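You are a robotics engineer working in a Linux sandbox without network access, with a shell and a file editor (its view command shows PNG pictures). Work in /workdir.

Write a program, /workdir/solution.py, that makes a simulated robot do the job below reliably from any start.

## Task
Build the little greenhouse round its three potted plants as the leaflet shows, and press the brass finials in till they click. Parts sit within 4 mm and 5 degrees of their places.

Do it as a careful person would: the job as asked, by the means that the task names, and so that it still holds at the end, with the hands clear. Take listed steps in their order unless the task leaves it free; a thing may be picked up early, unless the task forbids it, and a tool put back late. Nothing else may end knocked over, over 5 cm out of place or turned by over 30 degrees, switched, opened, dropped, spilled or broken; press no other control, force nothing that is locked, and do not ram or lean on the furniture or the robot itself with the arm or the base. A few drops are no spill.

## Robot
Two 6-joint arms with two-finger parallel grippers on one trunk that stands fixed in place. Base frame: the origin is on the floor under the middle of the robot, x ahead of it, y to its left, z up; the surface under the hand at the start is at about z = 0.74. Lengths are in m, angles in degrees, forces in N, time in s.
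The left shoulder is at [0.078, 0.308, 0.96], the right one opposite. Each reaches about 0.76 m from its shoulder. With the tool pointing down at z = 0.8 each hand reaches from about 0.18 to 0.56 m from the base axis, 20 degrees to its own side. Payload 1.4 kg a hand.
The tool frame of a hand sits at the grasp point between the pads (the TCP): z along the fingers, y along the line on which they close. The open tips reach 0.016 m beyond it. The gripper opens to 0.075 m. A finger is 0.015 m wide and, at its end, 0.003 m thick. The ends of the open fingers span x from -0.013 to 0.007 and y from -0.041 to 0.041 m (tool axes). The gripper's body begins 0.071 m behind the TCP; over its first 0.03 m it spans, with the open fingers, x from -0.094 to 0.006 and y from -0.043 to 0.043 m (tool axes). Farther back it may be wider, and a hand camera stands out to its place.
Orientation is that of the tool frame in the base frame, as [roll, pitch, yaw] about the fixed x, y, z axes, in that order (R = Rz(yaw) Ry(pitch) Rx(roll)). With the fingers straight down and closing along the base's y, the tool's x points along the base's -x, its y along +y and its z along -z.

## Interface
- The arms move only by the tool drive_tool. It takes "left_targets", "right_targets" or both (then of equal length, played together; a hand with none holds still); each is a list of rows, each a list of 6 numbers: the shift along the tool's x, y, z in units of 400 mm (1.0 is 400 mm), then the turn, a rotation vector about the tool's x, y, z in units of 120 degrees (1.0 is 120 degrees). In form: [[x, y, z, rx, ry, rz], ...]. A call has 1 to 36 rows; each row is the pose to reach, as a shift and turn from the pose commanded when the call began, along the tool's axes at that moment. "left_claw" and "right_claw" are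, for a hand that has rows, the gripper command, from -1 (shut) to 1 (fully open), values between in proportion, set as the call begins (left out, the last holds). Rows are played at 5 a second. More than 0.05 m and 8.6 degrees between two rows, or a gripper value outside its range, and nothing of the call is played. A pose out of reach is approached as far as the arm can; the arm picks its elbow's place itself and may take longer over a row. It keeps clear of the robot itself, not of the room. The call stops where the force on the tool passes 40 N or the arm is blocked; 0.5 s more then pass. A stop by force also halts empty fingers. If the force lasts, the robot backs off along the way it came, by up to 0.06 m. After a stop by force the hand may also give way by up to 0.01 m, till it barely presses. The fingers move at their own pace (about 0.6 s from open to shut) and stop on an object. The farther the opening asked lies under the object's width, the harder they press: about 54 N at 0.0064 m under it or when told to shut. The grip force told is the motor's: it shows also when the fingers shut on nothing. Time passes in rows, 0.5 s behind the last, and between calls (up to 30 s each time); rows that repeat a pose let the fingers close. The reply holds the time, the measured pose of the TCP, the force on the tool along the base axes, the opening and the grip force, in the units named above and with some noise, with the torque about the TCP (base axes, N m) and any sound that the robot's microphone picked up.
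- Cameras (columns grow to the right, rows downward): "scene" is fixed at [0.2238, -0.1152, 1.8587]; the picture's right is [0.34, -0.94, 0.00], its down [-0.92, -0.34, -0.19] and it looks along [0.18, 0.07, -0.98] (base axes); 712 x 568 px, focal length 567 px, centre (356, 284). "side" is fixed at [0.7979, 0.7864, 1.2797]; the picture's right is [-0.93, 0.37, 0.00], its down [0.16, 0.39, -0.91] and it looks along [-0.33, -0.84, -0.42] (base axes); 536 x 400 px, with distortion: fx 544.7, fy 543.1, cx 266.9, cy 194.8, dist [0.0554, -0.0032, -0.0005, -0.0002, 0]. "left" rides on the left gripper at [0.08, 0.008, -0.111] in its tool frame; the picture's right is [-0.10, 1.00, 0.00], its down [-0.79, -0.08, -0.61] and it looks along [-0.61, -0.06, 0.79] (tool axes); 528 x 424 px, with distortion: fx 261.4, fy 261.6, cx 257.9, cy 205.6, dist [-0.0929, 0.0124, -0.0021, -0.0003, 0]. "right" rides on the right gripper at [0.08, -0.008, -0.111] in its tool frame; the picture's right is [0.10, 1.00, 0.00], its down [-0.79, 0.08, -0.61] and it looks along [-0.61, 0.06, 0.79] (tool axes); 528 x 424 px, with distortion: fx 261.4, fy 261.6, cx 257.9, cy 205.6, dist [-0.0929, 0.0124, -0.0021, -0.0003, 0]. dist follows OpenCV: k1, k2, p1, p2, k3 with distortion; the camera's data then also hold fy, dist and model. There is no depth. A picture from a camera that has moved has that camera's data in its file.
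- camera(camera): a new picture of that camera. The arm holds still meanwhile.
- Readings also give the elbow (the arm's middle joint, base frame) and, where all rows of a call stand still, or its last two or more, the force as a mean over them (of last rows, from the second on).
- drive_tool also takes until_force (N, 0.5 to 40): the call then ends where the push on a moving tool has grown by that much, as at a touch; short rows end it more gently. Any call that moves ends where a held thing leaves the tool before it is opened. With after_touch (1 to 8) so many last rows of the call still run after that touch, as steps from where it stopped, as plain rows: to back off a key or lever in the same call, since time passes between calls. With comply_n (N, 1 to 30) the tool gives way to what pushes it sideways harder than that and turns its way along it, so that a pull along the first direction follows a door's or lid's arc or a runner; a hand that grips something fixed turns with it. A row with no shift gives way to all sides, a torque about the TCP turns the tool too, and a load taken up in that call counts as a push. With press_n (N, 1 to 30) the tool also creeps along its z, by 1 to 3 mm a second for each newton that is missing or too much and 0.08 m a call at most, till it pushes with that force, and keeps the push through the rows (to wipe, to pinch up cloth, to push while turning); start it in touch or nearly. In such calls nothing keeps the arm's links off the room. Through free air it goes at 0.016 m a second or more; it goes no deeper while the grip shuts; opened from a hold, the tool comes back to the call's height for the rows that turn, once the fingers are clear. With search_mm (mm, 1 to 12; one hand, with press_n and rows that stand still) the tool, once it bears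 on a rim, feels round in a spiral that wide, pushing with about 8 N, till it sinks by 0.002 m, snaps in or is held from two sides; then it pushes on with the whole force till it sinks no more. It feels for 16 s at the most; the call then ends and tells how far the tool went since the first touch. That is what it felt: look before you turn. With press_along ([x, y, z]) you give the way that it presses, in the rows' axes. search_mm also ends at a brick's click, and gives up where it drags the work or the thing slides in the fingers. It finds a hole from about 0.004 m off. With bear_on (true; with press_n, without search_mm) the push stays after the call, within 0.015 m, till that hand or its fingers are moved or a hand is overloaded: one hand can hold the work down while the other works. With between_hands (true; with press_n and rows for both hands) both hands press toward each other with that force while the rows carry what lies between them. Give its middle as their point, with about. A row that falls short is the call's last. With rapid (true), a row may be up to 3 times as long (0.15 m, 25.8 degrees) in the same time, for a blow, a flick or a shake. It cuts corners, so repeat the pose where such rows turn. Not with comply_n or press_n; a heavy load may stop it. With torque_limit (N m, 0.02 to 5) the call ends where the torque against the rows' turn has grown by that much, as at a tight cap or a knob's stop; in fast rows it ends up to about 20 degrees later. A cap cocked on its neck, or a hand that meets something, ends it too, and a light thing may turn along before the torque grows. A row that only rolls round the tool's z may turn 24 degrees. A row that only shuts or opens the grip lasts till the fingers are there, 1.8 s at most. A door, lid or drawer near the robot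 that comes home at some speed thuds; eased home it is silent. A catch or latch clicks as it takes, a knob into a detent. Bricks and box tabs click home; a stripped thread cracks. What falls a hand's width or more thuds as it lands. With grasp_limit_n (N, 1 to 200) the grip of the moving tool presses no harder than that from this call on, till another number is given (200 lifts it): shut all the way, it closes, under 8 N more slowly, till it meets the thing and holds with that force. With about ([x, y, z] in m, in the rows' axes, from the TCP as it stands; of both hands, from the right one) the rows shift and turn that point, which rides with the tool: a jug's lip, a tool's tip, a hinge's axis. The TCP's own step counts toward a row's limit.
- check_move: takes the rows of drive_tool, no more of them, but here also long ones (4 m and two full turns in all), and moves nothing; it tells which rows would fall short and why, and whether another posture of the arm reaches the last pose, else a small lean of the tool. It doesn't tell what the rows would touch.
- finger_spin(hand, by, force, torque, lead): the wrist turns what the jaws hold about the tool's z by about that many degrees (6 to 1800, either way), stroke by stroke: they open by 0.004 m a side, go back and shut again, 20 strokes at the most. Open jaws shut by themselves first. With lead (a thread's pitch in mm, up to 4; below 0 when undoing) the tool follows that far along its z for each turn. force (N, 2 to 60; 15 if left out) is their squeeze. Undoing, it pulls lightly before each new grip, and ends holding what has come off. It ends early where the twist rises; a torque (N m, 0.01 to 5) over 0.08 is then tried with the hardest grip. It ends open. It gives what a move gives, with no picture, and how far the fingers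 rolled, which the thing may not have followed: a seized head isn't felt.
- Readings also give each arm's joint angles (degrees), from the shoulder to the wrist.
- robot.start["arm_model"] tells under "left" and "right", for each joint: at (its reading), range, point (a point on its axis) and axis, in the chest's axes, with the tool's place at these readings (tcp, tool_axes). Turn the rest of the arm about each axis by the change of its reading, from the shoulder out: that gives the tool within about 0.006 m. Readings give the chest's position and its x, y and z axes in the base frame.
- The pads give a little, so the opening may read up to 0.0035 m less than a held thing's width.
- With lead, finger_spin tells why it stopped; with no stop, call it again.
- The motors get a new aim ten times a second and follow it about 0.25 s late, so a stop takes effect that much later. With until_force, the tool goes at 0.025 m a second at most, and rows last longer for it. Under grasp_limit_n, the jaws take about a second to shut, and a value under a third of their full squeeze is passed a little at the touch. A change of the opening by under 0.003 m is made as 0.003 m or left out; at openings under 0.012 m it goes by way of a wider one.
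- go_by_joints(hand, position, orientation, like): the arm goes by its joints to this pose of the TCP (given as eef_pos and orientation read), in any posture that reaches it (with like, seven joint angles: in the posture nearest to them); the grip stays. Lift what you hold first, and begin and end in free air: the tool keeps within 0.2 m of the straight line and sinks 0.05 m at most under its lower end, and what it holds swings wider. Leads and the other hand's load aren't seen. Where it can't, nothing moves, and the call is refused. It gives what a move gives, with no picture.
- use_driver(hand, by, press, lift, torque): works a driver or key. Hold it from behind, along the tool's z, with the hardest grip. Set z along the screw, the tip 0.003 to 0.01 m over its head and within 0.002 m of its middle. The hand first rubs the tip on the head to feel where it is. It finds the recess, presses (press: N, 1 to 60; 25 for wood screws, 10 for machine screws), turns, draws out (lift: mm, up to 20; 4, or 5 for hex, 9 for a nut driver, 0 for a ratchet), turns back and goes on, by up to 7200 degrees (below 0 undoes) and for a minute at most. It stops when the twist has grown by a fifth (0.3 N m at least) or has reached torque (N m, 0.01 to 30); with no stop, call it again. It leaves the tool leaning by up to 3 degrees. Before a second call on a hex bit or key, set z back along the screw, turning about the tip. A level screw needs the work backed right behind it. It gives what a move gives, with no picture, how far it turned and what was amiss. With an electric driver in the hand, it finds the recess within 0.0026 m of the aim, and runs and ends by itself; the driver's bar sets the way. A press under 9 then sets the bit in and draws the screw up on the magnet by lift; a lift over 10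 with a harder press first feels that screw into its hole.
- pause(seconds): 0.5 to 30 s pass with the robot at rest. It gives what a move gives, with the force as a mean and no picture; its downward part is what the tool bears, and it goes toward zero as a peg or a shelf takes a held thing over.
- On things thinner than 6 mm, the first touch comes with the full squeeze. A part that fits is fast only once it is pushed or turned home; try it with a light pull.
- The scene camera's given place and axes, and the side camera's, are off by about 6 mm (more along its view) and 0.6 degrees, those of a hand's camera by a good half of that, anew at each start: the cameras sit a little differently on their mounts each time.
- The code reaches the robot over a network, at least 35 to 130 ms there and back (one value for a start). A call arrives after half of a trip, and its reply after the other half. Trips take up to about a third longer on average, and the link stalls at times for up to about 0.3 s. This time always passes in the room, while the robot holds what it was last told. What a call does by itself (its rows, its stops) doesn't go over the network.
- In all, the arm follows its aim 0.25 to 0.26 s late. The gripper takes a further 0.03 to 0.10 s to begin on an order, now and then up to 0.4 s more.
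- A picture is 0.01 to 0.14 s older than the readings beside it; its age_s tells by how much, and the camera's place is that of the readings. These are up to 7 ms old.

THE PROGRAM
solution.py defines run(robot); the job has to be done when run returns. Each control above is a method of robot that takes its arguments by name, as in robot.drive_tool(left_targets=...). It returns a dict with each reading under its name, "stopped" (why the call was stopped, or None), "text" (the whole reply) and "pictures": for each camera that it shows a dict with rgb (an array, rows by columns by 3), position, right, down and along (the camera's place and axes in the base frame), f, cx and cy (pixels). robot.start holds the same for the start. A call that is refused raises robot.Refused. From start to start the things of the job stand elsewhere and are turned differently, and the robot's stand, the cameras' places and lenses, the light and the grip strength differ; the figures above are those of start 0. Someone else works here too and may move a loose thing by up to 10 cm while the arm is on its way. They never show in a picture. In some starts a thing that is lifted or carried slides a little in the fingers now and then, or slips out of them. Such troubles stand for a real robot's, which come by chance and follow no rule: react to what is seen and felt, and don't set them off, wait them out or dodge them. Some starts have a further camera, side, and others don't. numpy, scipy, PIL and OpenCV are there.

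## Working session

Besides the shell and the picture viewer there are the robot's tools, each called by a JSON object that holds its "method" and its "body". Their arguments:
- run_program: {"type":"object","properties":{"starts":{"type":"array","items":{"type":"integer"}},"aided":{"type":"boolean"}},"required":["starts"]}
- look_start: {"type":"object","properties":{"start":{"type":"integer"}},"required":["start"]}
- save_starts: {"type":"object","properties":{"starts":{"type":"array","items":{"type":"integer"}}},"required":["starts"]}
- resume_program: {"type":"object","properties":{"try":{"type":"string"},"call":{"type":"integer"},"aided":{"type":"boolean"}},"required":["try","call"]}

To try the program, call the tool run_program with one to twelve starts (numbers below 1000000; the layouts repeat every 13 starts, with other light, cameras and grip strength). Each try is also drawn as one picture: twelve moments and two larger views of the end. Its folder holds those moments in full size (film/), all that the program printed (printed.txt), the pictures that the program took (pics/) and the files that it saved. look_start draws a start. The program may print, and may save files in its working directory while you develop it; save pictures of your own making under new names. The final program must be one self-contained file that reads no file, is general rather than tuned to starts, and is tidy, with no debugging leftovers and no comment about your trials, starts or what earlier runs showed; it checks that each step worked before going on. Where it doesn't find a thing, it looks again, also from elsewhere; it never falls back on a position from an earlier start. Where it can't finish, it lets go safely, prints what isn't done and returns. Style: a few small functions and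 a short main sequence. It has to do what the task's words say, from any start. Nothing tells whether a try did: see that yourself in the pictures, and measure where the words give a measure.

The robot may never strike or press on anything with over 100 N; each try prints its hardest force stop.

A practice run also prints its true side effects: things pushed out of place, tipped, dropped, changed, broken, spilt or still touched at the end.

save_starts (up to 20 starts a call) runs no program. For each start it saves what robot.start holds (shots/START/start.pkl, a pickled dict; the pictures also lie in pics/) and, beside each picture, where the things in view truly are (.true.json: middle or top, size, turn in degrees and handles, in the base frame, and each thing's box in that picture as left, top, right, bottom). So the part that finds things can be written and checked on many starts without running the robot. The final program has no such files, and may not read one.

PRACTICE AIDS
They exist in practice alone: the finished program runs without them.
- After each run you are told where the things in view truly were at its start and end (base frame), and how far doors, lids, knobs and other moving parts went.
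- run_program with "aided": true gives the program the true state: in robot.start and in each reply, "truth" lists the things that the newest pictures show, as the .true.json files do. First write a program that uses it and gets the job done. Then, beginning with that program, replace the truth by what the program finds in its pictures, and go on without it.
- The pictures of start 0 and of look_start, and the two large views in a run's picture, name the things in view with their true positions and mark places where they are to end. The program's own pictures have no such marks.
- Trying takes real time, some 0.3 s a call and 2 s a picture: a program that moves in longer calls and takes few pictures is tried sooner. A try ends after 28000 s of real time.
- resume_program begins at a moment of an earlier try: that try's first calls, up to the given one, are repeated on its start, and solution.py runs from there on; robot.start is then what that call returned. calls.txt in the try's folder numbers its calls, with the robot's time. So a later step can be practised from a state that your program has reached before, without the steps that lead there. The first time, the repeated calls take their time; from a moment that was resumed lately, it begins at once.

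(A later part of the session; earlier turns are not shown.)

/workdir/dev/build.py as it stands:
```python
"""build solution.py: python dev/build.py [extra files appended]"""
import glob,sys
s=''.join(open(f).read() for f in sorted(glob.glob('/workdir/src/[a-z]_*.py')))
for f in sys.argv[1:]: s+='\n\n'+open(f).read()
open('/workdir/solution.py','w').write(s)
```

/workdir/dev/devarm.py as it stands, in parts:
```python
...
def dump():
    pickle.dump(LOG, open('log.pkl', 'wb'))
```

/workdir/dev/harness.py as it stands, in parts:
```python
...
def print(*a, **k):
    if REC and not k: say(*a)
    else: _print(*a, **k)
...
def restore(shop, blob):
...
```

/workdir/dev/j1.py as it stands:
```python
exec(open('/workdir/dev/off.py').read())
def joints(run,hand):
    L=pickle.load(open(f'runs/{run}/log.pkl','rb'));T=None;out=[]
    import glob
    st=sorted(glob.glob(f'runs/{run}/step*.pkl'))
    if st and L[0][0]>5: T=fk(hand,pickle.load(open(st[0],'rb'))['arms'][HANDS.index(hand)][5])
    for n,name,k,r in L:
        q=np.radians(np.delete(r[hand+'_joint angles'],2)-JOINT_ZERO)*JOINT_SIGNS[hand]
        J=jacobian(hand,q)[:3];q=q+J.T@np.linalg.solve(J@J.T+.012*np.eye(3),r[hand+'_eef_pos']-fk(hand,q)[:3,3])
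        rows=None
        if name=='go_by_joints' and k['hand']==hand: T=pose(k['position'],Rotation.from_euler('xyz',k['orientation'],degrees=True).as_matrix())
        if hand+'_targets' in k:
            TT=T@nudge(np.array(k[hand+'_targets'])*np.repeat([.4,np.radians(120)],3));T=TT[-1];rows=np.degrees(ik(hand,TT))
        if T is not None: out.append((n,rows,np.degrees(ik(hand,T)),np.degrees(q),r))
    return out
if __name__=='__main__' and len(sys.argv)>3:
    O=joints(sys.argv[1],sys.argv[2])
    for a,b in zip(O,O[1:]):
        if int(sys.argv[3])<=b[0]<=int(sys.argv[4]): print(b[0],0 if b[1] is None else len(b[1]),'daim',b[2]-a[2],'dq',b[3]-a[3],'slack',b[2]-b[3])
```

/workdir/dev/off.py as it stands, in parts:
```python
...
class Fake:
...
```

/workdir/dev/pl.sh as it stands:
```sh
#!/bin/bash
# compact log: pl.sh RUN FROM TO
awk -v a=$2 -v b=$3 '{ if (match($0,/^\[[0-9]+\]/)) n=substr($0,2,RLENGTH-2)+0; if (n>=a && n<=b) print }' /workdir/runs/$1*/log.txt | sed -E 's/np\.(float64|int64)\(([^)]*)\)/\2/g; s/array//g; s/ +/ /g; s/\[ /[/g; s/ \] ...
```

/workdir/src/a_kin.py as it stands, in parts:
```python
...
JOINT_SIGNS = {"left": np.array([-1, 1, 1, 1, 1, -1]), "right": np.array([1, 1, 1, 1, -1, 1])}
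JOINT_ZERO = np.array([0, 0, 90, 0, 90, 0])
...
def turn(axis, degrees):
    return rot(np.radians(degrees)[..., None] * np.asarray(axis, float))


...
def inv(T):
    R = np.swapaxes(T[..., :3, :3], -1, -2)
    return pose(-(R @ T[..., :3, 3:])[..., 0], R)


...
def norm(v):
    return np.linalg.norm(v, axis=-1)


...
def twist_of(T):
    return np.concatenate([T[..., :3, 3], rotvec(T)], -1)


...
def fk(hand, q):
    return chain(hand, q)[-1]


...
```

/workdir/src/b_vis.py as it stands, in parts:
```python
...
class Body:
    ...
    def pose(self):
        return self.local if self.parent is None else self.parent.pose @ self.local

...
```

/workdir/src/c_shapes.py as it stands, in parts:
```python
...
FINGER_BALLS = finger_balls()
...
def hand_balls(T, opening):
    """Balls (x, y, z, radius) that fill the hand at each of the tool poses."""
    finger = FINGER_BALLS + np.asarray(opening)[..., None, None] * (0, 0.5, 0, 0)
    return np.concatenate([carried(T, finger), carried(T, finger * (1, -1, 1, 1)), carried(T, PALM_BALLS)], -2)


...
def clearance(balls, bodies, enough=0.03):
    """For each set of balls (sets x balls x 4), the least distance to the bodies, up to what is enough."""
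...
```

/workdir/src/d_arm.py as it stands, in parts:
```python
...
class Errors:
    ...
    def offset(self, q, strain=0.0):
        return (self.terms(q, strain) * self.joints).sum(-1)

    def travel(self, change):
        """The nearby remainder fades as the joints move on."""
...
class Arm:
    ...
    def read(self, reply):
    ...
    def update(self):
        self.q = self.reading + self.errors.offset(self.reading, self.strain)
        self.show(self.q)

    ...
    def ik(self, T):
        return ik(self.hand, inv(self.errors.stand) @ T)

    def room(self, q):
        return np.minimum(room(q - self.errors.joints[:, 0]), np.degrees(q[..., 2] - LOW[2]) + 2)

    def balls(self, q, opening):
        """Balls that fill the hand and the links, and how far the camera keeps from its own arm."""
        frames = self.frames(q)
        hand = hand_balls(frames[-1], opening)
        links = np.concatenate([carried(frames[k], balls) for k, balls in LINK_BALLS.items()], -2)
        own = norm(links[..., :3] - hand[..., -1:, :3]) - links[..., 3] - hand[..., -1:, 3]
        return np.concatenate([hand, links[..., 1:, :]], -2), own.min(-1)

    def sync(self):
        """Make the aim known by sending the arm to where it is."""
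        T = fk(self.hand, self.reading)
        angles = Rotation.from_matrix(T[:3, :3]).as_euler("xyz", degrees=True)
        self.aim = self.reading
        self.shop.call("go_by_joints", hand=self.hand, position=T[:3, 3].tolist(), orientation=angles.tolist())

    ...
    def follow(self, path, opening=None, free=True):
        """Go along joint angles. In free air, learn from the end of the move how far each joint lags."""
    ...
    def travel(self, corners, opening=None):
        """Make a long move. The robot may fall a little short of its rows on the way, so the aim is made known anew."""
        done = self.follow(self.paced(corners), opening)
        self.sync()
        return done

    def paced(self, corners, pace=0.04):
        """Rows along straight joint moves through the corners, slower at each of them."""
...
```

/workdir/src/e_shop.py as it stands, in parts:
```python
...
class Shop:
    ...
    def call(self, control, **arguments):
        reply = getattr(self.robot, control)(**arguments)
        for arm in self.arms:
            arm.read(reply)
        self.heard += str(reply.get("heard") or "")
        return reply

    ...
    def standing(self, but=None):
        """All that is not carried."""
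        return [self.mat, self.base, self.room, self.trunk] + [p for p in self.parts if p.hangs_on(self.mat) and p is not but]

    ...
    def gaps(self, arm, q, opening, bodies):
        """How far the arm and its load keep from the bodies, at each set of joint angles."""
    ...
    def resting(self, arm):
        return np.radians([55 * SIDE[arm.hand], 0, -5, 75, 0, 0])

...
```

```bash
cd /workdir && cat > dev/e7.py <<'E'
import pickle,time
def run(robot):
    shop=Shop(robot);rng=np.random.default_rng(1);out=[]
    for arm in shop.arms:
        arm.sync();arm.travel(np.array([arm.q,shop.resting(arm)]))
    def check(arm,Ts):
        tw=twist_of(inv(fk(arm.hand,arm.aim))@np.array(Ts))/np.repeat([.4,np.radians(120)],3)
        try: r=robot.check_move(**{arm.hand+'_targets':tw.tolist()})
        except robot.Refused as e: return 'REFUSED '+str(e)
        return r['text']
    arm=shop.arms[1];t0=time.time()
    while len(out)<260:
        R=turn(Z,rng.uniform(0,360))@turn(Y,180-rng.uniform(0,60))@turn(Z,rng.uniform(0,360))
        T=pose(rng.uniform((.17,-.35,.76),(.32,.15,.86)),R);q=ik('right',T)
        if room(q)<8: continue
        b,own=arm.balls(q[None],.05);g=clearance(b,[shop.trunk],.1)[0]
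        if not -.02<g<.06: continue
        txt=check(arm,[pose((.1,0,.12))@T,T]);out.append(('trunk',q,None,g,txt))
        if len(out)<5: print(round(g,3),txt[:400])
    print(time.time()-t0)
    left=shop.arms[0];n=0
    for k in range(6):
        while 1:
            R=turn(Z,rng.uniform(0,360))@turn(Y,180-rng.uniform(0,70))@turn(Z,rng.uniform(0,360))
            T=pose(rng.uniform((.3,-.05,.98),(.45,.1,1.05)),R);q=ik('left',T)
            if room(q)>15 and abs(q[4])<.9 and left.balls(q[None],.03)[1][0]>.02 and left.balls(q[None],.03)[0][0,:,2].min()>.95: break
        left.travel(np.array([left.q,q]),.02)
        for i in range(50):
            while 1:
                R=turn(Z,rng.uniform(0,360))@turn(Y,180-rng.uniform(0,100))@turn(Z,rng.uniform(0,360))
                T2=pose(T[:3,3]+rng.normal(size=3)*.08,R);q=ik('right',T2)
                if room(q)<8: continue
                b,own=arm.balls(q[None],.075);g=clearance(b,left.bodies,.1)[0]
                if 0<g<.07 and own[0]>.02: break
            out.append(('arm',q,left.reading,g,check(arm,[pose((0,-.15,0))@T2,T2])))
    pickle.dump(out,open('out.pkl','wb'));print(time.time()-t0)
E
python dev/build.py dev/e7.py
```

```text
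(no output)
```

{"method": "run_program", "body": {"starts": [4]}}

```text
start 4: the program ran to its end; ended at 104 s after 578 calls; force stops 0; side effects: none; picture: runs/024_start4/film.png
truly, at the start (base frame, m): small aloe pot middle [0.358, -0.1, 0.778], turned -91.0 degrees; small moss pot middle [0.226, -0.097, 0.769], turned -84.0 degrees; small houseleek pot middle [0.248, 0.111, 0.778], turned 76.0 degrees; corner post middle [0.56, 0.3, 0.816], turned -90.0 degrees; corner post middle [0.5, 0.3, 0.816], turned -90.0 degrees; corner post middle [0.44, 0.3, 0.816], turned -90.0 degrees; corner post middle [0.38, 0.3, 0.816], turned -90.0 degrees; wide pane middle [0.57, 0.16, 0.798], turned -90.0 degrees; narrow pane middle [0.466, 0.16, 0.798], turned -90.0 degrees; wide pane middle [0.518, 0.16, 0.798], turned -90.0 degrees; narrow pane middle [0.414, 0.16, 0.798], turned -90.0 degrees; eaves frame middle [0.525, -0.32, 0.755], turned -90.0 degrees; ridge bar middle [0.347, -0.425, 0.758], turned 0.0 degrees; gable middle [0.355, 0.16, 0.776], turned -90.0 degrees; roof pane middle [0.42, -0.281, 0.758], turned 86.0 degrees; gable middle [0.295, 0.16, 0.776], turned -90.0 degrees
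truly, at the end (base frame, m): small aloe pot middle [0.358, -0.1, 0.778], turned -91.0 degrees; small moss pot middle [0.226, -0.097, 0.769], turned -84.0 degrees; small houseleek pot middle [0.248, 0.111, 0.778], turned 76.0 degrees; corner post middle [0.56, 0.3, 0.816], turned -90.0 degrees; corner post middle [0.5, 0.3, 0.816], turned -90.0 degrees; corner post middle [0.44, 0.3, 0.816], turned -90.0 degrees; corner post middle [0.38, 0.3, 0.816], turned -90.0 degrees; wide pane middle [0.57, 0.16, 0.798], turned -90.0 degrees; narrow pane middle [0.466, 0.16, 0.798], turned -90.0 degrees; wide pane middle [0.518, 0.16, 0.798], turned -90.0 degrees; narrow pane middle [0.414, 0.16, 0.798], turned -90.0 degrees; eaves frame middle [0.525, -0.32, 0.755], turned -90.0 degrees; ridge bar middle [0.347, -0.425, 0.758], turned 0.0 degrees; gable middle [0.355, 0.16, 0.776], turned -90.0 degrees; roof pane middle [0.42, -0.281, 0.758], turned 86.0 degrees; gable middle [0.295, 0.16, 0.776], turned -90.0 degrees
0.021 right hand would fall short: row 1 (row 1: joint 4 at its end (1 is at the shoulder); short by 0.047 m and 14.0 degrees; another posture of the arm reaches the last pose)
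0.003 right hand would fall short: row 1, 2 (row 1: joint 4 at its end (1 is at the shoulder); short by 0.269 m and 86.0 degrees; another posture of the arm reaches the last pose)
0.023 right hand would fall short: row 1 (row 1: joint 4 at its end (1 is at the shoulder); short by 0.027 m and 7.0 degrees; another posture of the arm reaches the last pose)
0.019 every row is in reach
21.163904905319214
57.7002739906311
```

```bash
cd /workdir && python - <<'E'
import pickle,re,collections,numpy as np
O=pickle.load(open('runs/024_start4/out.pkl','rb'))
for kind in ('trunk','arm'):
    C=collections.defaultdict(list)
    for k,q,ql,g,t in O:
        if k==kind: C[re.sub(r'[0-9]+\.[0-9]+','#',t)[:150]].append(g)
    for t,g in sorted(C.items(),key=lambda x:-len(x[1]))[:9]: print(kind,len(g),np.round(np.percentile(g,[0,10,50,90,100])*1000),t)
E
```

```text
trunk 119 [-16.  -0.  26.  50.  60.] every row is in reach
trunk 47 [-20. -18.  -6.   6.  15.] right hand would fall short: row 2 (row 2: the arm would meet the robot's body; short by # m and # degrees; no clear posture reaches the last pose fro
trunk 34 [ 0. 13. 34. 51. 59.] right hand would fall short: row 1, 2 (row 1: joint 4 at its end (1 is at the shoulder); short by # m and # degrees; another posture of the arm reache
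trunk 19 [ 2. 18. 44. 58. 60.] right hand would fall short: row 1 (row 1: joint 4 at its end (1 is at the shoulder); short by # m and # degrees; another posture of the arm reaches t
trunk 18 [-20. -18.  -9.  11.  12.] right hand would fall short: row 1, 2 (row 1: joint 4 at its end (1 is at the shoulder); short by # m and # degrees; no clear posture reaches the last
trunk 10 [-19. -18.  -9.   5.  12.] right hand would fall short: row 1, 2 (row 1: joint 6 at its end (1 is at the shoulder); short by # m and # degrees; no clear posture reaches the last
trunk 7 [12. 14. 18. 40. 44.] right hand would fall short: row 1, 2 (row 1: joint 6 at its end (1 is at the shoulder); short by # m and # degrees; another posture of the arm reache
trunk 3 [21. 22. 23. 27. 28.] right hand would fall short: row 1, 2 (row 1: joint 4, 6 at its end (1 is at the shoulder); short by # m and # degrees; another posture of the arm rea
trunk 2 [-9. -9. -9. -8. -8.] right hand would fall short: row 1, 2 (row 1: joint 4, 6 at its end (1 is at the shoulder); short by # m and # degrees; no clear posture reaches the l
arm 205 [ 0.  3. 22. 49. 69.] every row is in reach
arm 44 [ 1.  5. 23. 52. 66.] right hand would fall short: row 1, 2 (row 1: joint 4 at its end (1 is at the shoulder); short by # m and # degrees; another posture of the arm reache
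arm 15 [ 2.  4. 18. 49. 67.] right hand would fall short: row 1, 2 (row 1: joint 6 at its end (1 is at the shoulder); short by # m and # degrees; another posture of the arm reache
arm 8 [20. 22. 31. 44. 46.] right hand would fall short: row 1 (row 1: joint 4 at its end (1 is at the shoulder); short by # m and # degrees; another posture of the arm reaches t
arm 8 [ 5.  7. 17. 37. 48.] right hand would fall short: row 1, 2 (row 1: the arm would meet the robot's body; short by # m and # degrees; another posture of the arm reaches the 
arm 4 [ 4.  7. 16. 38. 47.] right hand would fall short: row 1, 2 (row 1: joint 6 at its end (1 is at the shoulder); short by # m and # degrees; no clear posture reaches the last
arm 4 [ 1.  1. 11. 40. 48.] right hand would fall short: row 1, 2 (row 1: joint 4 at its end (1 is at the shoulder); short by # m and # degrees; no clear posture reaches the last
arm 2 [2. 2. 3. 3. 3.] right hand would fall short: row 2 (row 2: the arm would meet the other arm; short by # m and # degrees; no clear posture reaches the last pose from h
arm 2 [24. 26. 35. 44. 46.] right hand would fall short: row 1, 2 (row 1: joint 3 at its end (1 is at the shoulder); short by # m and # degrees; another posture of the arm reache
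```

```bash
cd /workdir && cat > dev/k2.py <<'E'
exec(open('/workdir/dev/off.py').read())
O=pickle.load(open('runs/024_start4/out.pkl','rb'));S=[]
for k,q,ql,g,t in O:
    if k=='trunk':
        if t.startswith('every') or 'row 2' not in t and '1, 2' not in t: S.append((q,0,g))
        elif 'meet' in t or 'no clear posture' in t: S.append((q,1,g))
q=np.array([s[0] for s in S]);y=np.array([s[1] for s in S]);print(len(y),y.sum())
T=fk('right',q);B=hand_balls(T,np.full(len(T),.075));n=len(FINGER_BALLS)
groups={'finger':slice(0,2*n),'palm':slice(2*n,2*n+18),'cam':slice(2*n+18,None)}
def dist(B,x,top,bot):
    d=np.stack([B[...,0]-x,np.maximum(B[...,2]-top,bot-B[...,2])],-1)
    return (norm(np.maximum(d,0))+np.minimum(d.max(-1),0)-B[...,3])
best=[]
for x in np.arange(.13,.175,.004):
  for top in np.arange(.84,.89,.004):
    for bot in (.7,.77,.8,.83):
      D=dist(B,x,top,bot);G=np.array([D[:,s].min(1) for s in groups.values()])
      for m in itertools.product((0,.006,.012,.018),repeat=3):
        g=(G-np.array(m)[:,None]).min(0);best.append((np.sum(np.maximum(np.where(y,g,-g),0)**2),x,top,bot,m,g[y==1].max(),g[y==0].min()))
for b in sorted(best,key=lambda b:b[0])[:6]: print(np.round(np.hstack(b)[1:]*1000))
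E
python dev/k2.py
```

```text
216 78
[158. 848. 800.  12.  18.   6.  18.  -7.]
[166. 852. 800.   6.  12.   0.  16.  -9.]
[162. 848. 800.  12.  18.   0.  14.  -9.]
[158. 852. 700.  12.  18.   0.  17.  -9.]
[158. 852. 770.  12.  18.   0.  17.  -9.]
[158. 852. 800.  12.  18.   0.  17.  -9.]
```

```bash
cd /workdir && cat > dev/k3.py <<'E'
exec(open('/workdir/dev/rp.py').read().split("if __name__=='__main__':\n    run=")[0])
exec(open('dev/j1.py').read().split("if __name__")[0])
blob,hands,w,pics=pickle.load(open('runs/023_start0/look0332.pkl','rb'))
shop=Shop(Fake(1));restore(shop,blob);l,r=shop.arms
O=joints('023_start0','left')
for n,rows,aim,q,rep in O:
    if n==330:
        print(rows[-8:].round(1));Q=np.radians(np.vstack([rows,q]))
        print('true gap',(shop.gaps(l,Q+l.errors.offset(Q),.03,r.bodies)*1000).round())
        print('room gap',(shop.gaps(l,Q+l.errors.offset(Q),.03,shop.standing())*1000).round())
        for a in shop.arms: a.errors.mean[:]=0;a.update()
        print('read gap',(shop.gaps(l,Q,.03,r.bodies)*1000).round())
    if n==331: print(rep['text'])
E
python dev/k3.py
```

```text
[[   1.7   65.5  -61.1   50.3  -46.2  -93.4]
 [   0.8   66.7  -62.    49.8  -47.1  -94.9]
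 [   0.4   68.   -62.4   49.5  -47.9  -96.5]
 [  -0.2   70.3  -63.3   48.9  -49.4  -99.4]
 [  -1.4   74.5  -64.7   47.7  -52.2 -104.6]
 [  -2.3   77.8  -65.9   46.8  -54.3 -108.7]
 [  -2.8   79.4  -66.5   46.4  -55.3 -110.7]
 [  -2.8   79.4  -66.5   46.4  -55.3 -110.7]]
true gap [30. 30. 30. 30. 30. 30. 30. 30. 30. 30. 30. 30. 30. 30. 30. 30. 30. 30. 30. 30. 30. 30. 30. 30. 30. 30. 30.]
room gap [30. 30. 30. 30. 30. 30. 30. 30. 30. 30. 30. 30. 30. 30. 30. 23. 30. 30. 30. 30. 30. 30. 28. 21. 14. 14. 25.]
read gap [30. 30. 30. 30. 30. 30. 30. 30. 30. 30. 30. 30. 30. 30. 30. 30. 30. 30. 30. 30. 30. 30. 30. 30. 28. 28. 30.]
time: 528.0
left_eef_pos: [0.6581, 0.1223, 0.896]
left_orientation: [-159.1, -59.4, -98.6]
left_force: [-21.1, -0.8, -1.4]
left_torque: [0.0, 0.06, -0.03]
left_opening: 0.0292
left_grasp_force: 0.1
left_joint angles: [1.5, 76.6, 0.0, 31.3, 44.0, 32.6, 110.4]
left_elbow: [0.337, 0.2931, 1.0211]
right_eef_pos: [0.6151, 0.0638, 0.8832]
right_orientation: [-159.1, 52.0, -84.1]
right_force: [1.7, 0.8, 0.6]
right_torque: [0.0, 0.04, -0.03]
right_opening: 0.0
right_grasp_force: 20.4
right_joint angles: [27.5, 67.8, 0.0, 34.7, 31.1, 56.4, -43.4]
right_elbow: [0.2949, -0.1779, 1.06]
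chest position: [0.0, 0.0, 0.96]
chest axes: [[1.0, 0.0, 0.0], [0.0, 1.0, 0.0], [0.0, 0.0, 1.0]]
```

```bash
cd /workdir && cat > dev/e7.py <<'E'
np.set_printoptions(precision=1,suppress=True,linewidth=200)
def run(robot):
    shop=Shop(robot)
    for arm in shop.arms:
        arm.sync();arm.travel(np.array([arm.q,shop.resting(arm)]))
    arm=shop.arms[0]
    def show(w): print(w,np.degrees(arm.reading),np.degrees(arm.aim-arm.reading),arm.force)
    for g,like in (([-2.8,62,-66.5,46.4,-55.3,-110.7],0),([-2.8,62,-66.5,46.4,-55.3,-110.7],1),([-2.8,62,-60,46.4,-55.3,-100],0),([-8,45,-48,33,-79,44],0),([-8,45,-48,33,-79,44],1)):
        arm.travel(np.array([arm.q,np.radians([20,30,-20,50,0,0])]))
        arm.follow(arm.paced(np.array([arm.q,np.radians(g)])));show('follow')
        shop.call('pause',seconds=2);show(' pause')
        if like:
            T=fk('left',arm.reading);arm.aim=arm.reading
            r=shop.call('go_by_joints',hand='left',position=T[:3,3].tolist(),orientation=Rotation.from_matrix(T[:3,:3]).as_euler('xyz',degrees=True).tolist(),like=np.insert(np.degrees(arm.reading)*JOINT_SIGNS['left']+JOINT_ZERO,2,0).tolist())
        else: arm.sync()
        show(' sync%d'%like)
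        shop.call('pause',seconds=2);show(' pause')
        arm.follow(np.radians(g)[None]);show(' again')
        shop.call('pause',seconds=2);show(' pause')
E
python dev/build.py dev/e7.py
```

```text
(no output)
```

{"method": "run_program", "body": {"starts": [0]}}

```text
start 0: the program ran to its end; ended at 104 s after 46 calls; force stops 0; side effects: none; picture: runs/025_start0/film.png
truly, at the start (base frame, m): small aloe pot middle [0.428, -0.05, 0.778], turned -70.0 degrees; small moss pot middle [0.546, 0.198, 0.778], turned 32.0 degrees; small houseleek pot middle [0.428, -0.193, 0.778], turned -149.0 degrees; corner post middle [0.66, 0.25, 0.816], turned -90.0 degrees; corner post middle [0.6, 0.25, 0.816], turned -90.0 degrees; corner post middle [0.54, 0.25, 0.816], turned -90.0 degrees; corner post middle [0.48, 0.25, 0.816], turned -90.0 degrees; wide pane middle [0.67, 0.11, 0.798], turned -90.0 degrees; narrow pane middle [0.566, 0.11, 0.798], turned -90.0 degrees; wide pane middle [0.618, 0.11, 0.798], turned -90.0 degrees; narrow pane middle [0.514, 0.11, 0.798], turned -90.0 degrees; eaves frame middle [0.625, -0.37, 0.755], turned -90.0 degrees; ridge bar middle [0.447, -0.475, 0.758], turned 0.0 degrees; gable middle [0.455, 0.11, 0.776], turned -90.0 degrees; roof pane middle [0.495, -0.34, 0.758], turned -90.0 degrees; gable middle [0.395, 0.11, 0.776], turned -90.0 degrees
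truly, at the end (base frame, m): small aloe pot middle [0.428, -0.05, 0.778], turned -70.0 degrees; small moss pot middle [0.546, 0.198, 0.778], turned 32.0 degrees; small houseleek pot middle [0.428, -0.193, 0.778], turned -149.0 degrees; corner post middle [0.66, 0.25, 0.816], turned -90.0 degrees; corner post middle [0.6, 0.25, 0.816], turned -90.0 degrees; corner post middle [0.54, 0.25, 0.816], turned -90.0 degrees; corner post middle [0.48, 0.25, 0.816], turned -90.0 degrees; wide pane middle [0.67, 0.11, 0.798], turned -90.0 degrees; narrow pane middle [0.566, 0.11, 0.798], turned -90.0 degrees; wide pane middle [0.618, 0.11, 0.798], turned -90.0 degrees; narrow pane middle [0.514, 0.11, 0.798], turned -90.0 degrees; eaves frame middle [0.625, -0.37, 0.755], turned -90.0 degrees; ridge bar middle [0.447, -0.475, 0.758], turned 0.0 degrees; gable middle [0.455, 0.11, 0.776], turned -90.0 degrees; roof pane middle [0.495, -0.34, 0.758], turned -90.0 degrees; gable middle [0.395, 0.11, 0.776], turned -90.0 degrees
 ] [6.9 0.7 0.8]
 again [  -2.7   58.8  -63.2   46.1  -55.5 -110.6] [-0.6  1.8 -4.8  1.1 -0.9 -0.8] [-17.4   0.3  -6.2]
 pause [  -2.7   61.6  -58.4   48.5  -55.5 -110.7] [-0.6 -1.  -9.6 -1.3 -0.9 -0.7] [ 4.  -0.1 -0.3]
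follow [  -3.1   61.8  -64.8   44.6  -54.8 -110.6] [-0.3  1.7 -3.6  0.9 -1.5 -0.9] [-14.    0.7  -4.7]
 pause [  -3.    64.9  -59.7   47.6  -54.8 -110.9] [-0.4 -1.4 -8.6 -2.1 -1.5 -0.6] [-0.4  0.8 -1. ]
 sync1 [  -3.    67.   -59.6   48.2  -54.8 -110.9] [-0.  -2.1 -0.1 -0.6 -0.  -0. ] [ 7.8  0.2 -0.4]
 pause [  -3.    66.6  -60.2   47.4  -54.8 -110.9] [-0.  -1.7  0.5  0.2 -0.   0. ] [ 4.1  0.  -0.2]
 again [  -2.8   59.2  -62.7   42.5  -55.5 -110.7] [ 0.3  1.5 -6.   3.4 -1.2  0.4] [-3.9 -0.5 -2. ]
 pause [  -2.8   58.3  -60.1   43.   -55.5 -110.7] [ 0.3  2.4 -8.6  2.9 -1.2  0.4] [-19.9  -0.8  -7. ]
follow [ -2.8  62.1 -61.3  45.1 -55.7 -99.7] [-0.5  1.6 -1.2  1.1 -1.  -1.2] [-7.2 -0.2 -2.6]
 pause [ -2.9  62.3 -61.8  45.6 -55.8 -99.8] [-0.5  1.4 -0.7  0.7 -0.9 -1.1] [-5.8 -0.6 -1.5]
 sync0 [ -2.8  62.9 -62.7  46.4 -55.7 -99.7] [-0.1 -0.6  0.9 -0.8 -0.1 -0.1] [2.7 0.2 0.8]
 pause [ -2.8  62.9 -62.7  46.4 -55.7 -99.7] [-0.1 -0.6  0.9 -0.8 -0.1 -0.1] [ 2.9 -0.5  0.5]
 again [  -2.9   62.9  -59.8   48.1  -55.6 -100.1] [-0.5 -2.3  1.6 -1.3  0.8 -1.1] [7.1 0.9 0.9]
 pause [  -2.9   62.7  -59.1   48.1  -55.6 -100.2] [-0.5 -2.   0.9 -1.3  0.8 -1. ] [6.1 1.  0.8]
follow [ -8.1  45.3 -49.4  32.5 -78.9  44.7] [-0.5  1.5 -0.8  0.4 -1.3  0.4] [-6.4 -0.8 -1.8]
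 pause [ -8.1  45.4 -49.5  32.6 -79.   44.8] [-0.5  1.4 -0.7  0.3 -1.2  0.3] [-6.7  0.1 -3.2]
 sync0 [ -8.1  45.8 -50.6  33.7 -78.9  45.2] [-0.1 -0.4  1.1 -1.1 -0.1 -0.4] [4.  0.5 2.3]
 pause [ -8.1  45.8 -50.6  33.7 -78.9  45.2] [-0.1 -0.4  1.1 -1.1 -0.1 -0.4] [2.7 0.6 1.2]
 again [ -8.   44.8 -46.4  33.  -79.3  43.3] [-0.  -1.8 -0.2 -0.1 -1.1 -0.5] [7.5 0.  1.3]
 pause [ -8.   44.8 -46.4  32.8 -79.3  43. ] [-0.  -1.7 -0.3  0.1 -1.  -0.2] [6.8 0.4 1.9]
follow [ -8.1  48.1 -50.8  34.7 -79.3  45.5] [-0.5 -1.4  0.9 -1.9 -0.9 -0.7] [5.8 1.2 1.2]
 pause [ -8.1  48.  -49.7  32.8 -79.3  45. ] [-0.5 -1.3 -0.2  0.  -1.  -0.2] [5.9 0.2 1.3]
 sync1 [ -8.   47.9 -49.1  32.8 -79.3  45.4] [-0.1  0.2 -0.6  0.  -0.  -0.4] [-2.4  0.4 -0.4]
 pause [ -8.1  47.9 -49.2  32.8 -79.3  45.4] [-0.1  0.1 -0.5 -0.   0.  -0.4] [-2.3  0.1 -1.1]
 again [ -8.   44.1 -47.1  33.8 -79.2  44. ] [-0.1 -1.1  0.2 -0.4  1.1 -0.9] [6.4 1.1 2.6]
 pause [ -7.9  44.1 -46.8  33.8 -79.1  44. ] [-0.1 -1.1 -0.1 -0.4  1.  -0.9] [ 5.4 -0.6  2.2]
```

```bash
cd /workdir && bash dev/pl.sh 023_start2 195 325 | cut -c1-130 | grep -v "^\[[0-9]*\] look [lr] \[[^]]*\] [a-z]* 0" | head -70
```

```text
[195] look r [0.3 0 0.5] l [0 -0.1 0] post 0.87 [0 0 -0.2 0.1 -0.1 0]
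[195] DONE post [0 0 -0.2 -0.1 -0.1 0]
[195] === 4 post t=301 real=244
[195] take ('post', 'left', 'at', ([-20.2, 365.1, 1.2]), 'tilt', 60.0, 'skew', 0, ([-2.6, 0 , 107.5]))
[205] settle True 2 [-0.3 -0.9 1.4] [-0.4 0 -0.7] n 0.8 bend 124
[207] set_in_place ('left', 'opening', 17.2, 'tilt', 60.0, 'drop', 0.0)
[215] look l [-1.8 0.1 -3.7] r [0.1 1.1 0.9] post 0.82 [0.2 -0.1 0.4 -0.1 -0.3 -0.9]
[219] settle True 4 [0 0.6 -0.7] [0 -0.1 -0.4] n 0.6 bend 39
[221] look l [2.1 1.5 0.4] r [-0.1 0.1 0.1] post 0.83 [-0.1 0 0.1 0 0 -0.1]
[222] settle True 1 [-0.2 0.7 -1.3] [0 0 -0.4] n 0.6 bend 39
[223] dip 13.3 [-0.4 0.4 -6.3] F [-1.4 1.9 1.2]
[224] dip 9.0 [0.5 -0.4 -0.5] F [-2.7 2. 1.3]
[225] dip 10.5 [0.2 -0.2 0] F [-2.8 3.2 1.3]
[227] sink False 2 [[-2.1, 3.2, -5.7]] F [3.9 -2.3 1.9]
[230] look l [-0.8 0.1 -1.2] r [-0.1 0.2 0] post 0.81 [-0.3 0.1 0 0.1 -0.1 -0.2]
[236] settle True 6 [0.4 -0.1 2.] [0.5 -0.8 -0.4] n 0.8 bend 40
[238] look l [0.6 0.8 -0.6] r [0 0.1 0.1] post 0.83 [0 0 0 0 0 0]
[239] dip 9.4 [-0.7 0.2 -5.7] F [-3.7 2. 0.9]
[240] dip 5.7 [-0.1 0 -0.1] F [-3. 2.2 1.7]
[241] dip 7.6 [0.1 -0.1 -0.3] F [-5.9 4.5 0.9]
[243] sink False 2 [[-0.9, 1.1, -3.5]] F [2.3 -1.6 1.5]
[246] look l [0.3 0 0.3] r [0 0.1 0] post 0.85 [-0.3 0 0.2 0 0.1 0]
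[247] dip 14.6 [-1. 0.9 -10.2] F [-2.7 2.8 0.9]
[248] dip 6.4 [0 0 0] F [0 0.6 1.6]
[249] dip 8.3 [0 0 0] F [-2. 2.1 2.5]
[251] sink False 2 [[-0.6, 0.6, -3.4]] F [0.4 -1. 1.1]
[254] look l [-1. -0.6 -0.4] r [0 0.1 0.1] post 0.84 [-0.1 0 0 0 0.1 -0.1]
[256] settle True 2 [0.2 0.5 -2.] [-0.1 -0.8 -0.9] n 0.9 bend 39
[257] dip 14.1 [-0.7 0.7 -9.] F [-1.8 2.2 -0.7]
[258] dip 7.1 [0.1 0 -0.7] F [-0.8 1.4 1.4]
[259] dip 8.4 [-0.1 0 -0.4] F [-3.4 3.9 2.3]
[261] sink False 2 [[-3.3, 3.9, -5.6]] F [3.2 -2. 1.5]
[264] look l [-0.5 0.3 -1.2] r [0 0.1 0.1] post 0.85 [0 0.1 0.1 0 0 0]
[266] settle True 2 [0.2 0.6 -0.8] [0.2 -0.1 0] n 0.8 bend 40
[267] dip 12.8 [-0.6 0.5 -7.7] F [-3.5 3.2 1.]
[268] dip 7.1 [0 0 0] F [-1.3 1.2 1.6]
[269] dip 9.1 [0 0 -0.4] F [-2.6 2.9 1.4]
[271] sink False 2 [[-1.8, 2.7, -5.4]] F [-0.9 1.1 -0.5]
[274] look l [0.5 0 0.7] r [0.1 0.1 0.2] post 0.87 [0.1 0.1 0.2 0.1 0 0]
[276] settle True 2 [-0.3 0.9 -2.8] [0.2 -0.6 -0.4] n 0.9 bend 38
[278] look l [-0.5 -0.1 -0.4] r [0 0 0] post 0.85 [-0.1 0 -0.1 0 0 0]
[280] settle True 2 [-1.2 0.3 -2.2] [0.1 -0.4 -0.6] n 1.0 bend 38
[281] dip 14.2 [-0.9 0.6 -8.4] F [-1.4 1.8 1.9]
[282] dip 7.9 [-0.1 -0.1 -0.2] F [-1.5 1.6 1.6]
[283] dip 9.7 [0.1 -0.1 -0.4] F [-2.9 3.3 2.1]
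[285] sink False 2 [[-2.6, 1.8, -5.6]] F [2.3 -0.9 0.5]
[288] look l [0.1 0.4 -0.7] r [0 0.1 0.1] post 0.85 [-0.2 0.1 -0.2 0 0.1 0.1]
[292] settle True 4 [0.4 0.4 0.9] [0.2 0.2 -0.3] n 0.8 bend 41
[293] dip 11.1 [-0.9 0.6 -7.1] F [-4. 4.3 2.4]
[294] dip 5.9 [0 0 -0.1] F [-3.6 2.7 1.8]
[295] dip 7.9 [0 0 -0.2] F [-2.8 2.8 2.]
[297] sink False 2 [[-7.1, 6.3, -5.6]] F [3.7 -1.7 -0.5]
[300] look l [-0.2 0.4 -1.3] r [0 0.1 0.1] post 0.85 [-0.2 0 0 0 0.1 0]
[302] Trying again: the post does not go in.
[302] set_in_place ('left', 'opening', 17.2, 'tilt', 60.0, 'drop', 0.0)
[308] look l [0.1 -0.3 0.9] r [0.2 0.3 0.7] post 0.87 [0.1 0 0.2 0 -0.2 0.1]
[314] settle True 6 [0.2 -0.4 2.] [0.6 -0.4 -0.4] n 0.7 bend 41
[316] look l [-0.2 0.4 -1.4] r [0 0 0.2] post 0.84 [0.1 0 -0.1 0 0 0]
[317] dip 8.5 [-0.4 0.4 -5.5] F [-2.6 3.3 1.5]
[318] dip 4.9 [-0.1 0 -0.4] F [-5. 3.5 1.4]
[319] dip 6.5 [-0.2 0.1 -2.4] F [-1.1 1.5 1.]
[320] sink True 1 [[1.9, 0.0, 0.0]] F [-3.3 4.7 1.1]
[323] look l [1.3 0.4 0.3] r [-0.1 0 0] post 0.78 [0 0 -0.1 0 0 -0.1]
```

```bash
cd /workdir && bash dev/pl.sh 023_start2 790 1125 | cut -c1-130 | grep -v "^\[[0-9]*\] look [lr] \[[^]]*\] [a-z]* 0" | awk 'NR<30 || /set_in|Trying|hand_over|push|DONE|take/ || (NR>75 && NR<100)'
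```

```text
[794] look r [0.2 0.1 0.8] l [0.1 0 0.1] gable 0.69 [0 0.2 0.1 0 -0.2 -0.1]
[794] DONE gable [1. 0.4 0.6 -0.2 -0.1 0.2]
[794] === 13 gable t=1152 real=1001
[794] take ('gable', 'right', 'at', ([-105. , 225. , 0.2]), 'tilt', 30.0, 'skew', 0, ([0 , -3.5, 38.1]))
[806] settle True 2 [-0.3 1. 0.6] [0.3 -0.2 -0.4] n 0.8 bend 49
[808] set_in_place ('right', 'opening', 5.5, 'tilt', 30.0, 'drop', 0.0)
[814] look r [-0.7 1.3 0.9] l [0.8 -0.1 1.8] gable 0.69 [0 -0.5 -0.2 0.7 -0.2 0.1]
[818] settle True 4 [0.4 0.3 2.4] [0.3 0.2 -0.1] n 0.8 bend 46
[820] look r [-0.5 0.2 -0.8] l [0 -0.1 0] gable 0.71 [-0.1 0.1 0 0 0.1 0]
[821] dip 9.2 [-1. -0.4 -8.7] F [1.3 -0.3 1.6]
[822] sink True 1 [[-1.5, -1.0, -0.1], [-1.5, -0.9, -0.4]] F [1.3 1. 5.9]
[825] look r [-0.2 0.6 -0.5] l [-0.1 -0.1 0] gable 0.61 [0.1 -0.2 0 -0.1 0 -0.2]
[830] look r [-0.1 -0.1 0.7] l [0 0 0.1] gable 0.67 [-0.2 -1. -0.1 0.2 0.1 0.3]
[830] DONE gable [-0.4 0.9 0.2 0.1 -0.2 0.3]
[830] === 14 ridge t=1210 real=1053
[830] take ('ridge', 'right', 'at', ([-233.9, -179.4, -8.7]), 'tilt', 30.0, 'skew', 0, ([0 , 24.5, 18.8]))
[849] settle True 9 [0.3 0 -0.8] [-0.3 -0.9 0.3] n 1.0 bend 118
[851] set_in_place ('right', 'opening', 11.1, 'tilt', 29.0, 'drop', 0.0)
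[857] look r [0.3 0.3 2.3] l [-0.5 -1.1 -0.3] ridge 0.71 [0.2 -0.7 5.3 -1.1 0 -0.5]
[857] set_in_place ('right', 'opening', 11.1, 'tilt', 28.0, 'drop', 0.0)
[863] look r [0.2 -0.4 -0.3] l [0.4 -0.4 0] ridge 0.70 [0.1 1.2 0.5 1.6 -0.1 -0.1]
[867] settle True 4 [0 0.2 -2.] [0 -1. 0.2] n 0.8 bend 40
[869] look r [-0.1 0.4 0.7] l [-0.2 -0.1 0.1] ridge 0.68 [0 -0.3 -0.2 0.3 0 0]
[870] dip 14.7 [-0.2 0 -6.9] F [-2.7 0.3 2.2]
[871] dip 9.8 [0 0.5 -0.1] F [-5.7 -0.1 2.9]
[872] dip 11.6 [0.5 1.7 0.4] F [-6.1 -0.3 2.3]
[874] sink False 2 [[-3.6, -1.3, -9.0], [-2.7, -1.3, -7.1]] F [-3.5 0.4 2.]
[877] look r [0.2 -0.5 0.6] l [-0.2 -0.3 0] ridge 0.69 [0 -0.2 -0.1 -0.2 -0.1 0]
[878] settle True 1 [0.1 -0.2 2.1] [-0.5 -0.4 -0.1] n 0.7 bend 42
[953] Trying again: the ridge does not go in.
[953] hand_over right
[973] set_in_place ('left', 'opening', 11.1, 'tilt', 52.0, 'drop', 0.0)
[997] DONE ridge [-0.1 -0.5 0.6 0.1 -0.3 0]
[997] === 15 finial t=1503 real=1399
[997] take ('finial', 'left', 'at', ([-245.7, 278.4, -3.]), 'tilt', 15.0, 'skew', 0, ([-11.6, 0 , 22.1]))
[1000] take ('finial', 'right', 'at', ([-237.8, 310.7, -3.3]), 'tilt', 45.0, 'skew', 0, ([-8.5, 0 , 27.5]))
[1024] settle False 14 [-0.3 -0.9 -1.9] [0.5 0.7 0.9] n 1.0 bend 90
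[1026] set_in_place ('right', 'opening', 11.5, 'tilt', 45.0, 'drop', 0.0)
[1032] look r [0.7 -0.3 2.1] l [-0.9 -0.2 1.] finial 0.66 [-0.8 -0.2 -0.1 0 0.9 0]
[1040] settle True 8 [0 -0.3 1.4] [0.4 -0.1 -0.5] n 0.7 bend 69
[1042] look r [0.1 -0.1 0.5] l [-0.3 -0.2 0.2] finial 0.69 [-0.1 0 -0.1 0 0.2 0]
[1043] dip 11.1 [-0.1 0.2 -11.9] F [-2.9 -0.1 1.4]
[1047] sink False 4 [[-2.0, -4.8, -1.5]] F [-4.9 0.4 2.4]
[1050] look r [0 -0.1 0.6] l [-0.1 -0.2 -0.3] finial 0.75 [0.4 0 -0.9 0 -0.2 0]
[1052] Trying again: the finial does not go in.
[1052] set_in_place ('right', 'opening', 11.5, 'tilt', 46.0, 'drop', 0.0)
[1056] look r [0.3 -0.1 0.7] l [-0.3 -0.1 0.2] finial 0.69 [-0.1 -0.1 0.7 -0.1 -0.3 0]
[1060] settle True 4 [0.2 -0.1 -0.5] [-0.2 -0.7 0] n 0.5 bend 68
[1062] look r [-0.1 0.4 0] l [-0.1 -0.1 0.1] finial 0.69 [-0.1 -0.1 0.1 -0.2 0 0]
[1063] dip 12.7 [-0.2 0.1 -12.2] F [-1.8 0.8 1.]
[1066] sink True 3 [[0.3, -1.4, -1.1]] F [-3.7 0.4 0.2]
[1069] look r [0.4 -0.5 0.9] l [-0.1 -0.1 0] finial 0.74 [0.2 0.1 -0.6 0 -0.1 0]
[1070] push [0 0 -6.] [-0.9 -0.6 -2.5 -0.4 0.5 0] F [0.4 -0.9 8.2] op 11.5
[1071] REPLY drive_tool None snap
[1071] push [0 0 -8.5] [-0.9 0.4 -1.9 0.2 0.6 0] F [0.7 -1.1 10.9] op 11.5
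[1077] look r [-0.2 -0.1 0] l [-0.1 0.1 0] finial 0.66 [0.3 0.5 0.4 -0.2 0.1 0]
[1077] DONE finial [0.4 1.4 1.1 -0.2 -0.2 0]
[1077] take ('finial', 'left', 'at', ([-162.9, 466.6, -3.1]), 'tilt', 23.0, 'skew', 0, ([-11.1, 0 , 23.6]))
[1103] set_in_place ('left', 'opening', 11.5, 'tilt', 69.0, 'drop', 0.0)
[1124] push [0 0 -6.] [-1.9 0.3 -5.3 -1. 0.9 -0.3] F [2. 0.3 8.8] op 11.5
[1125] push [0 0 -8.5] [-0.2 0.3 -2.8 -1.1 1.1 -0.3] F [-2. 1.3 12.1] op 11.5
```

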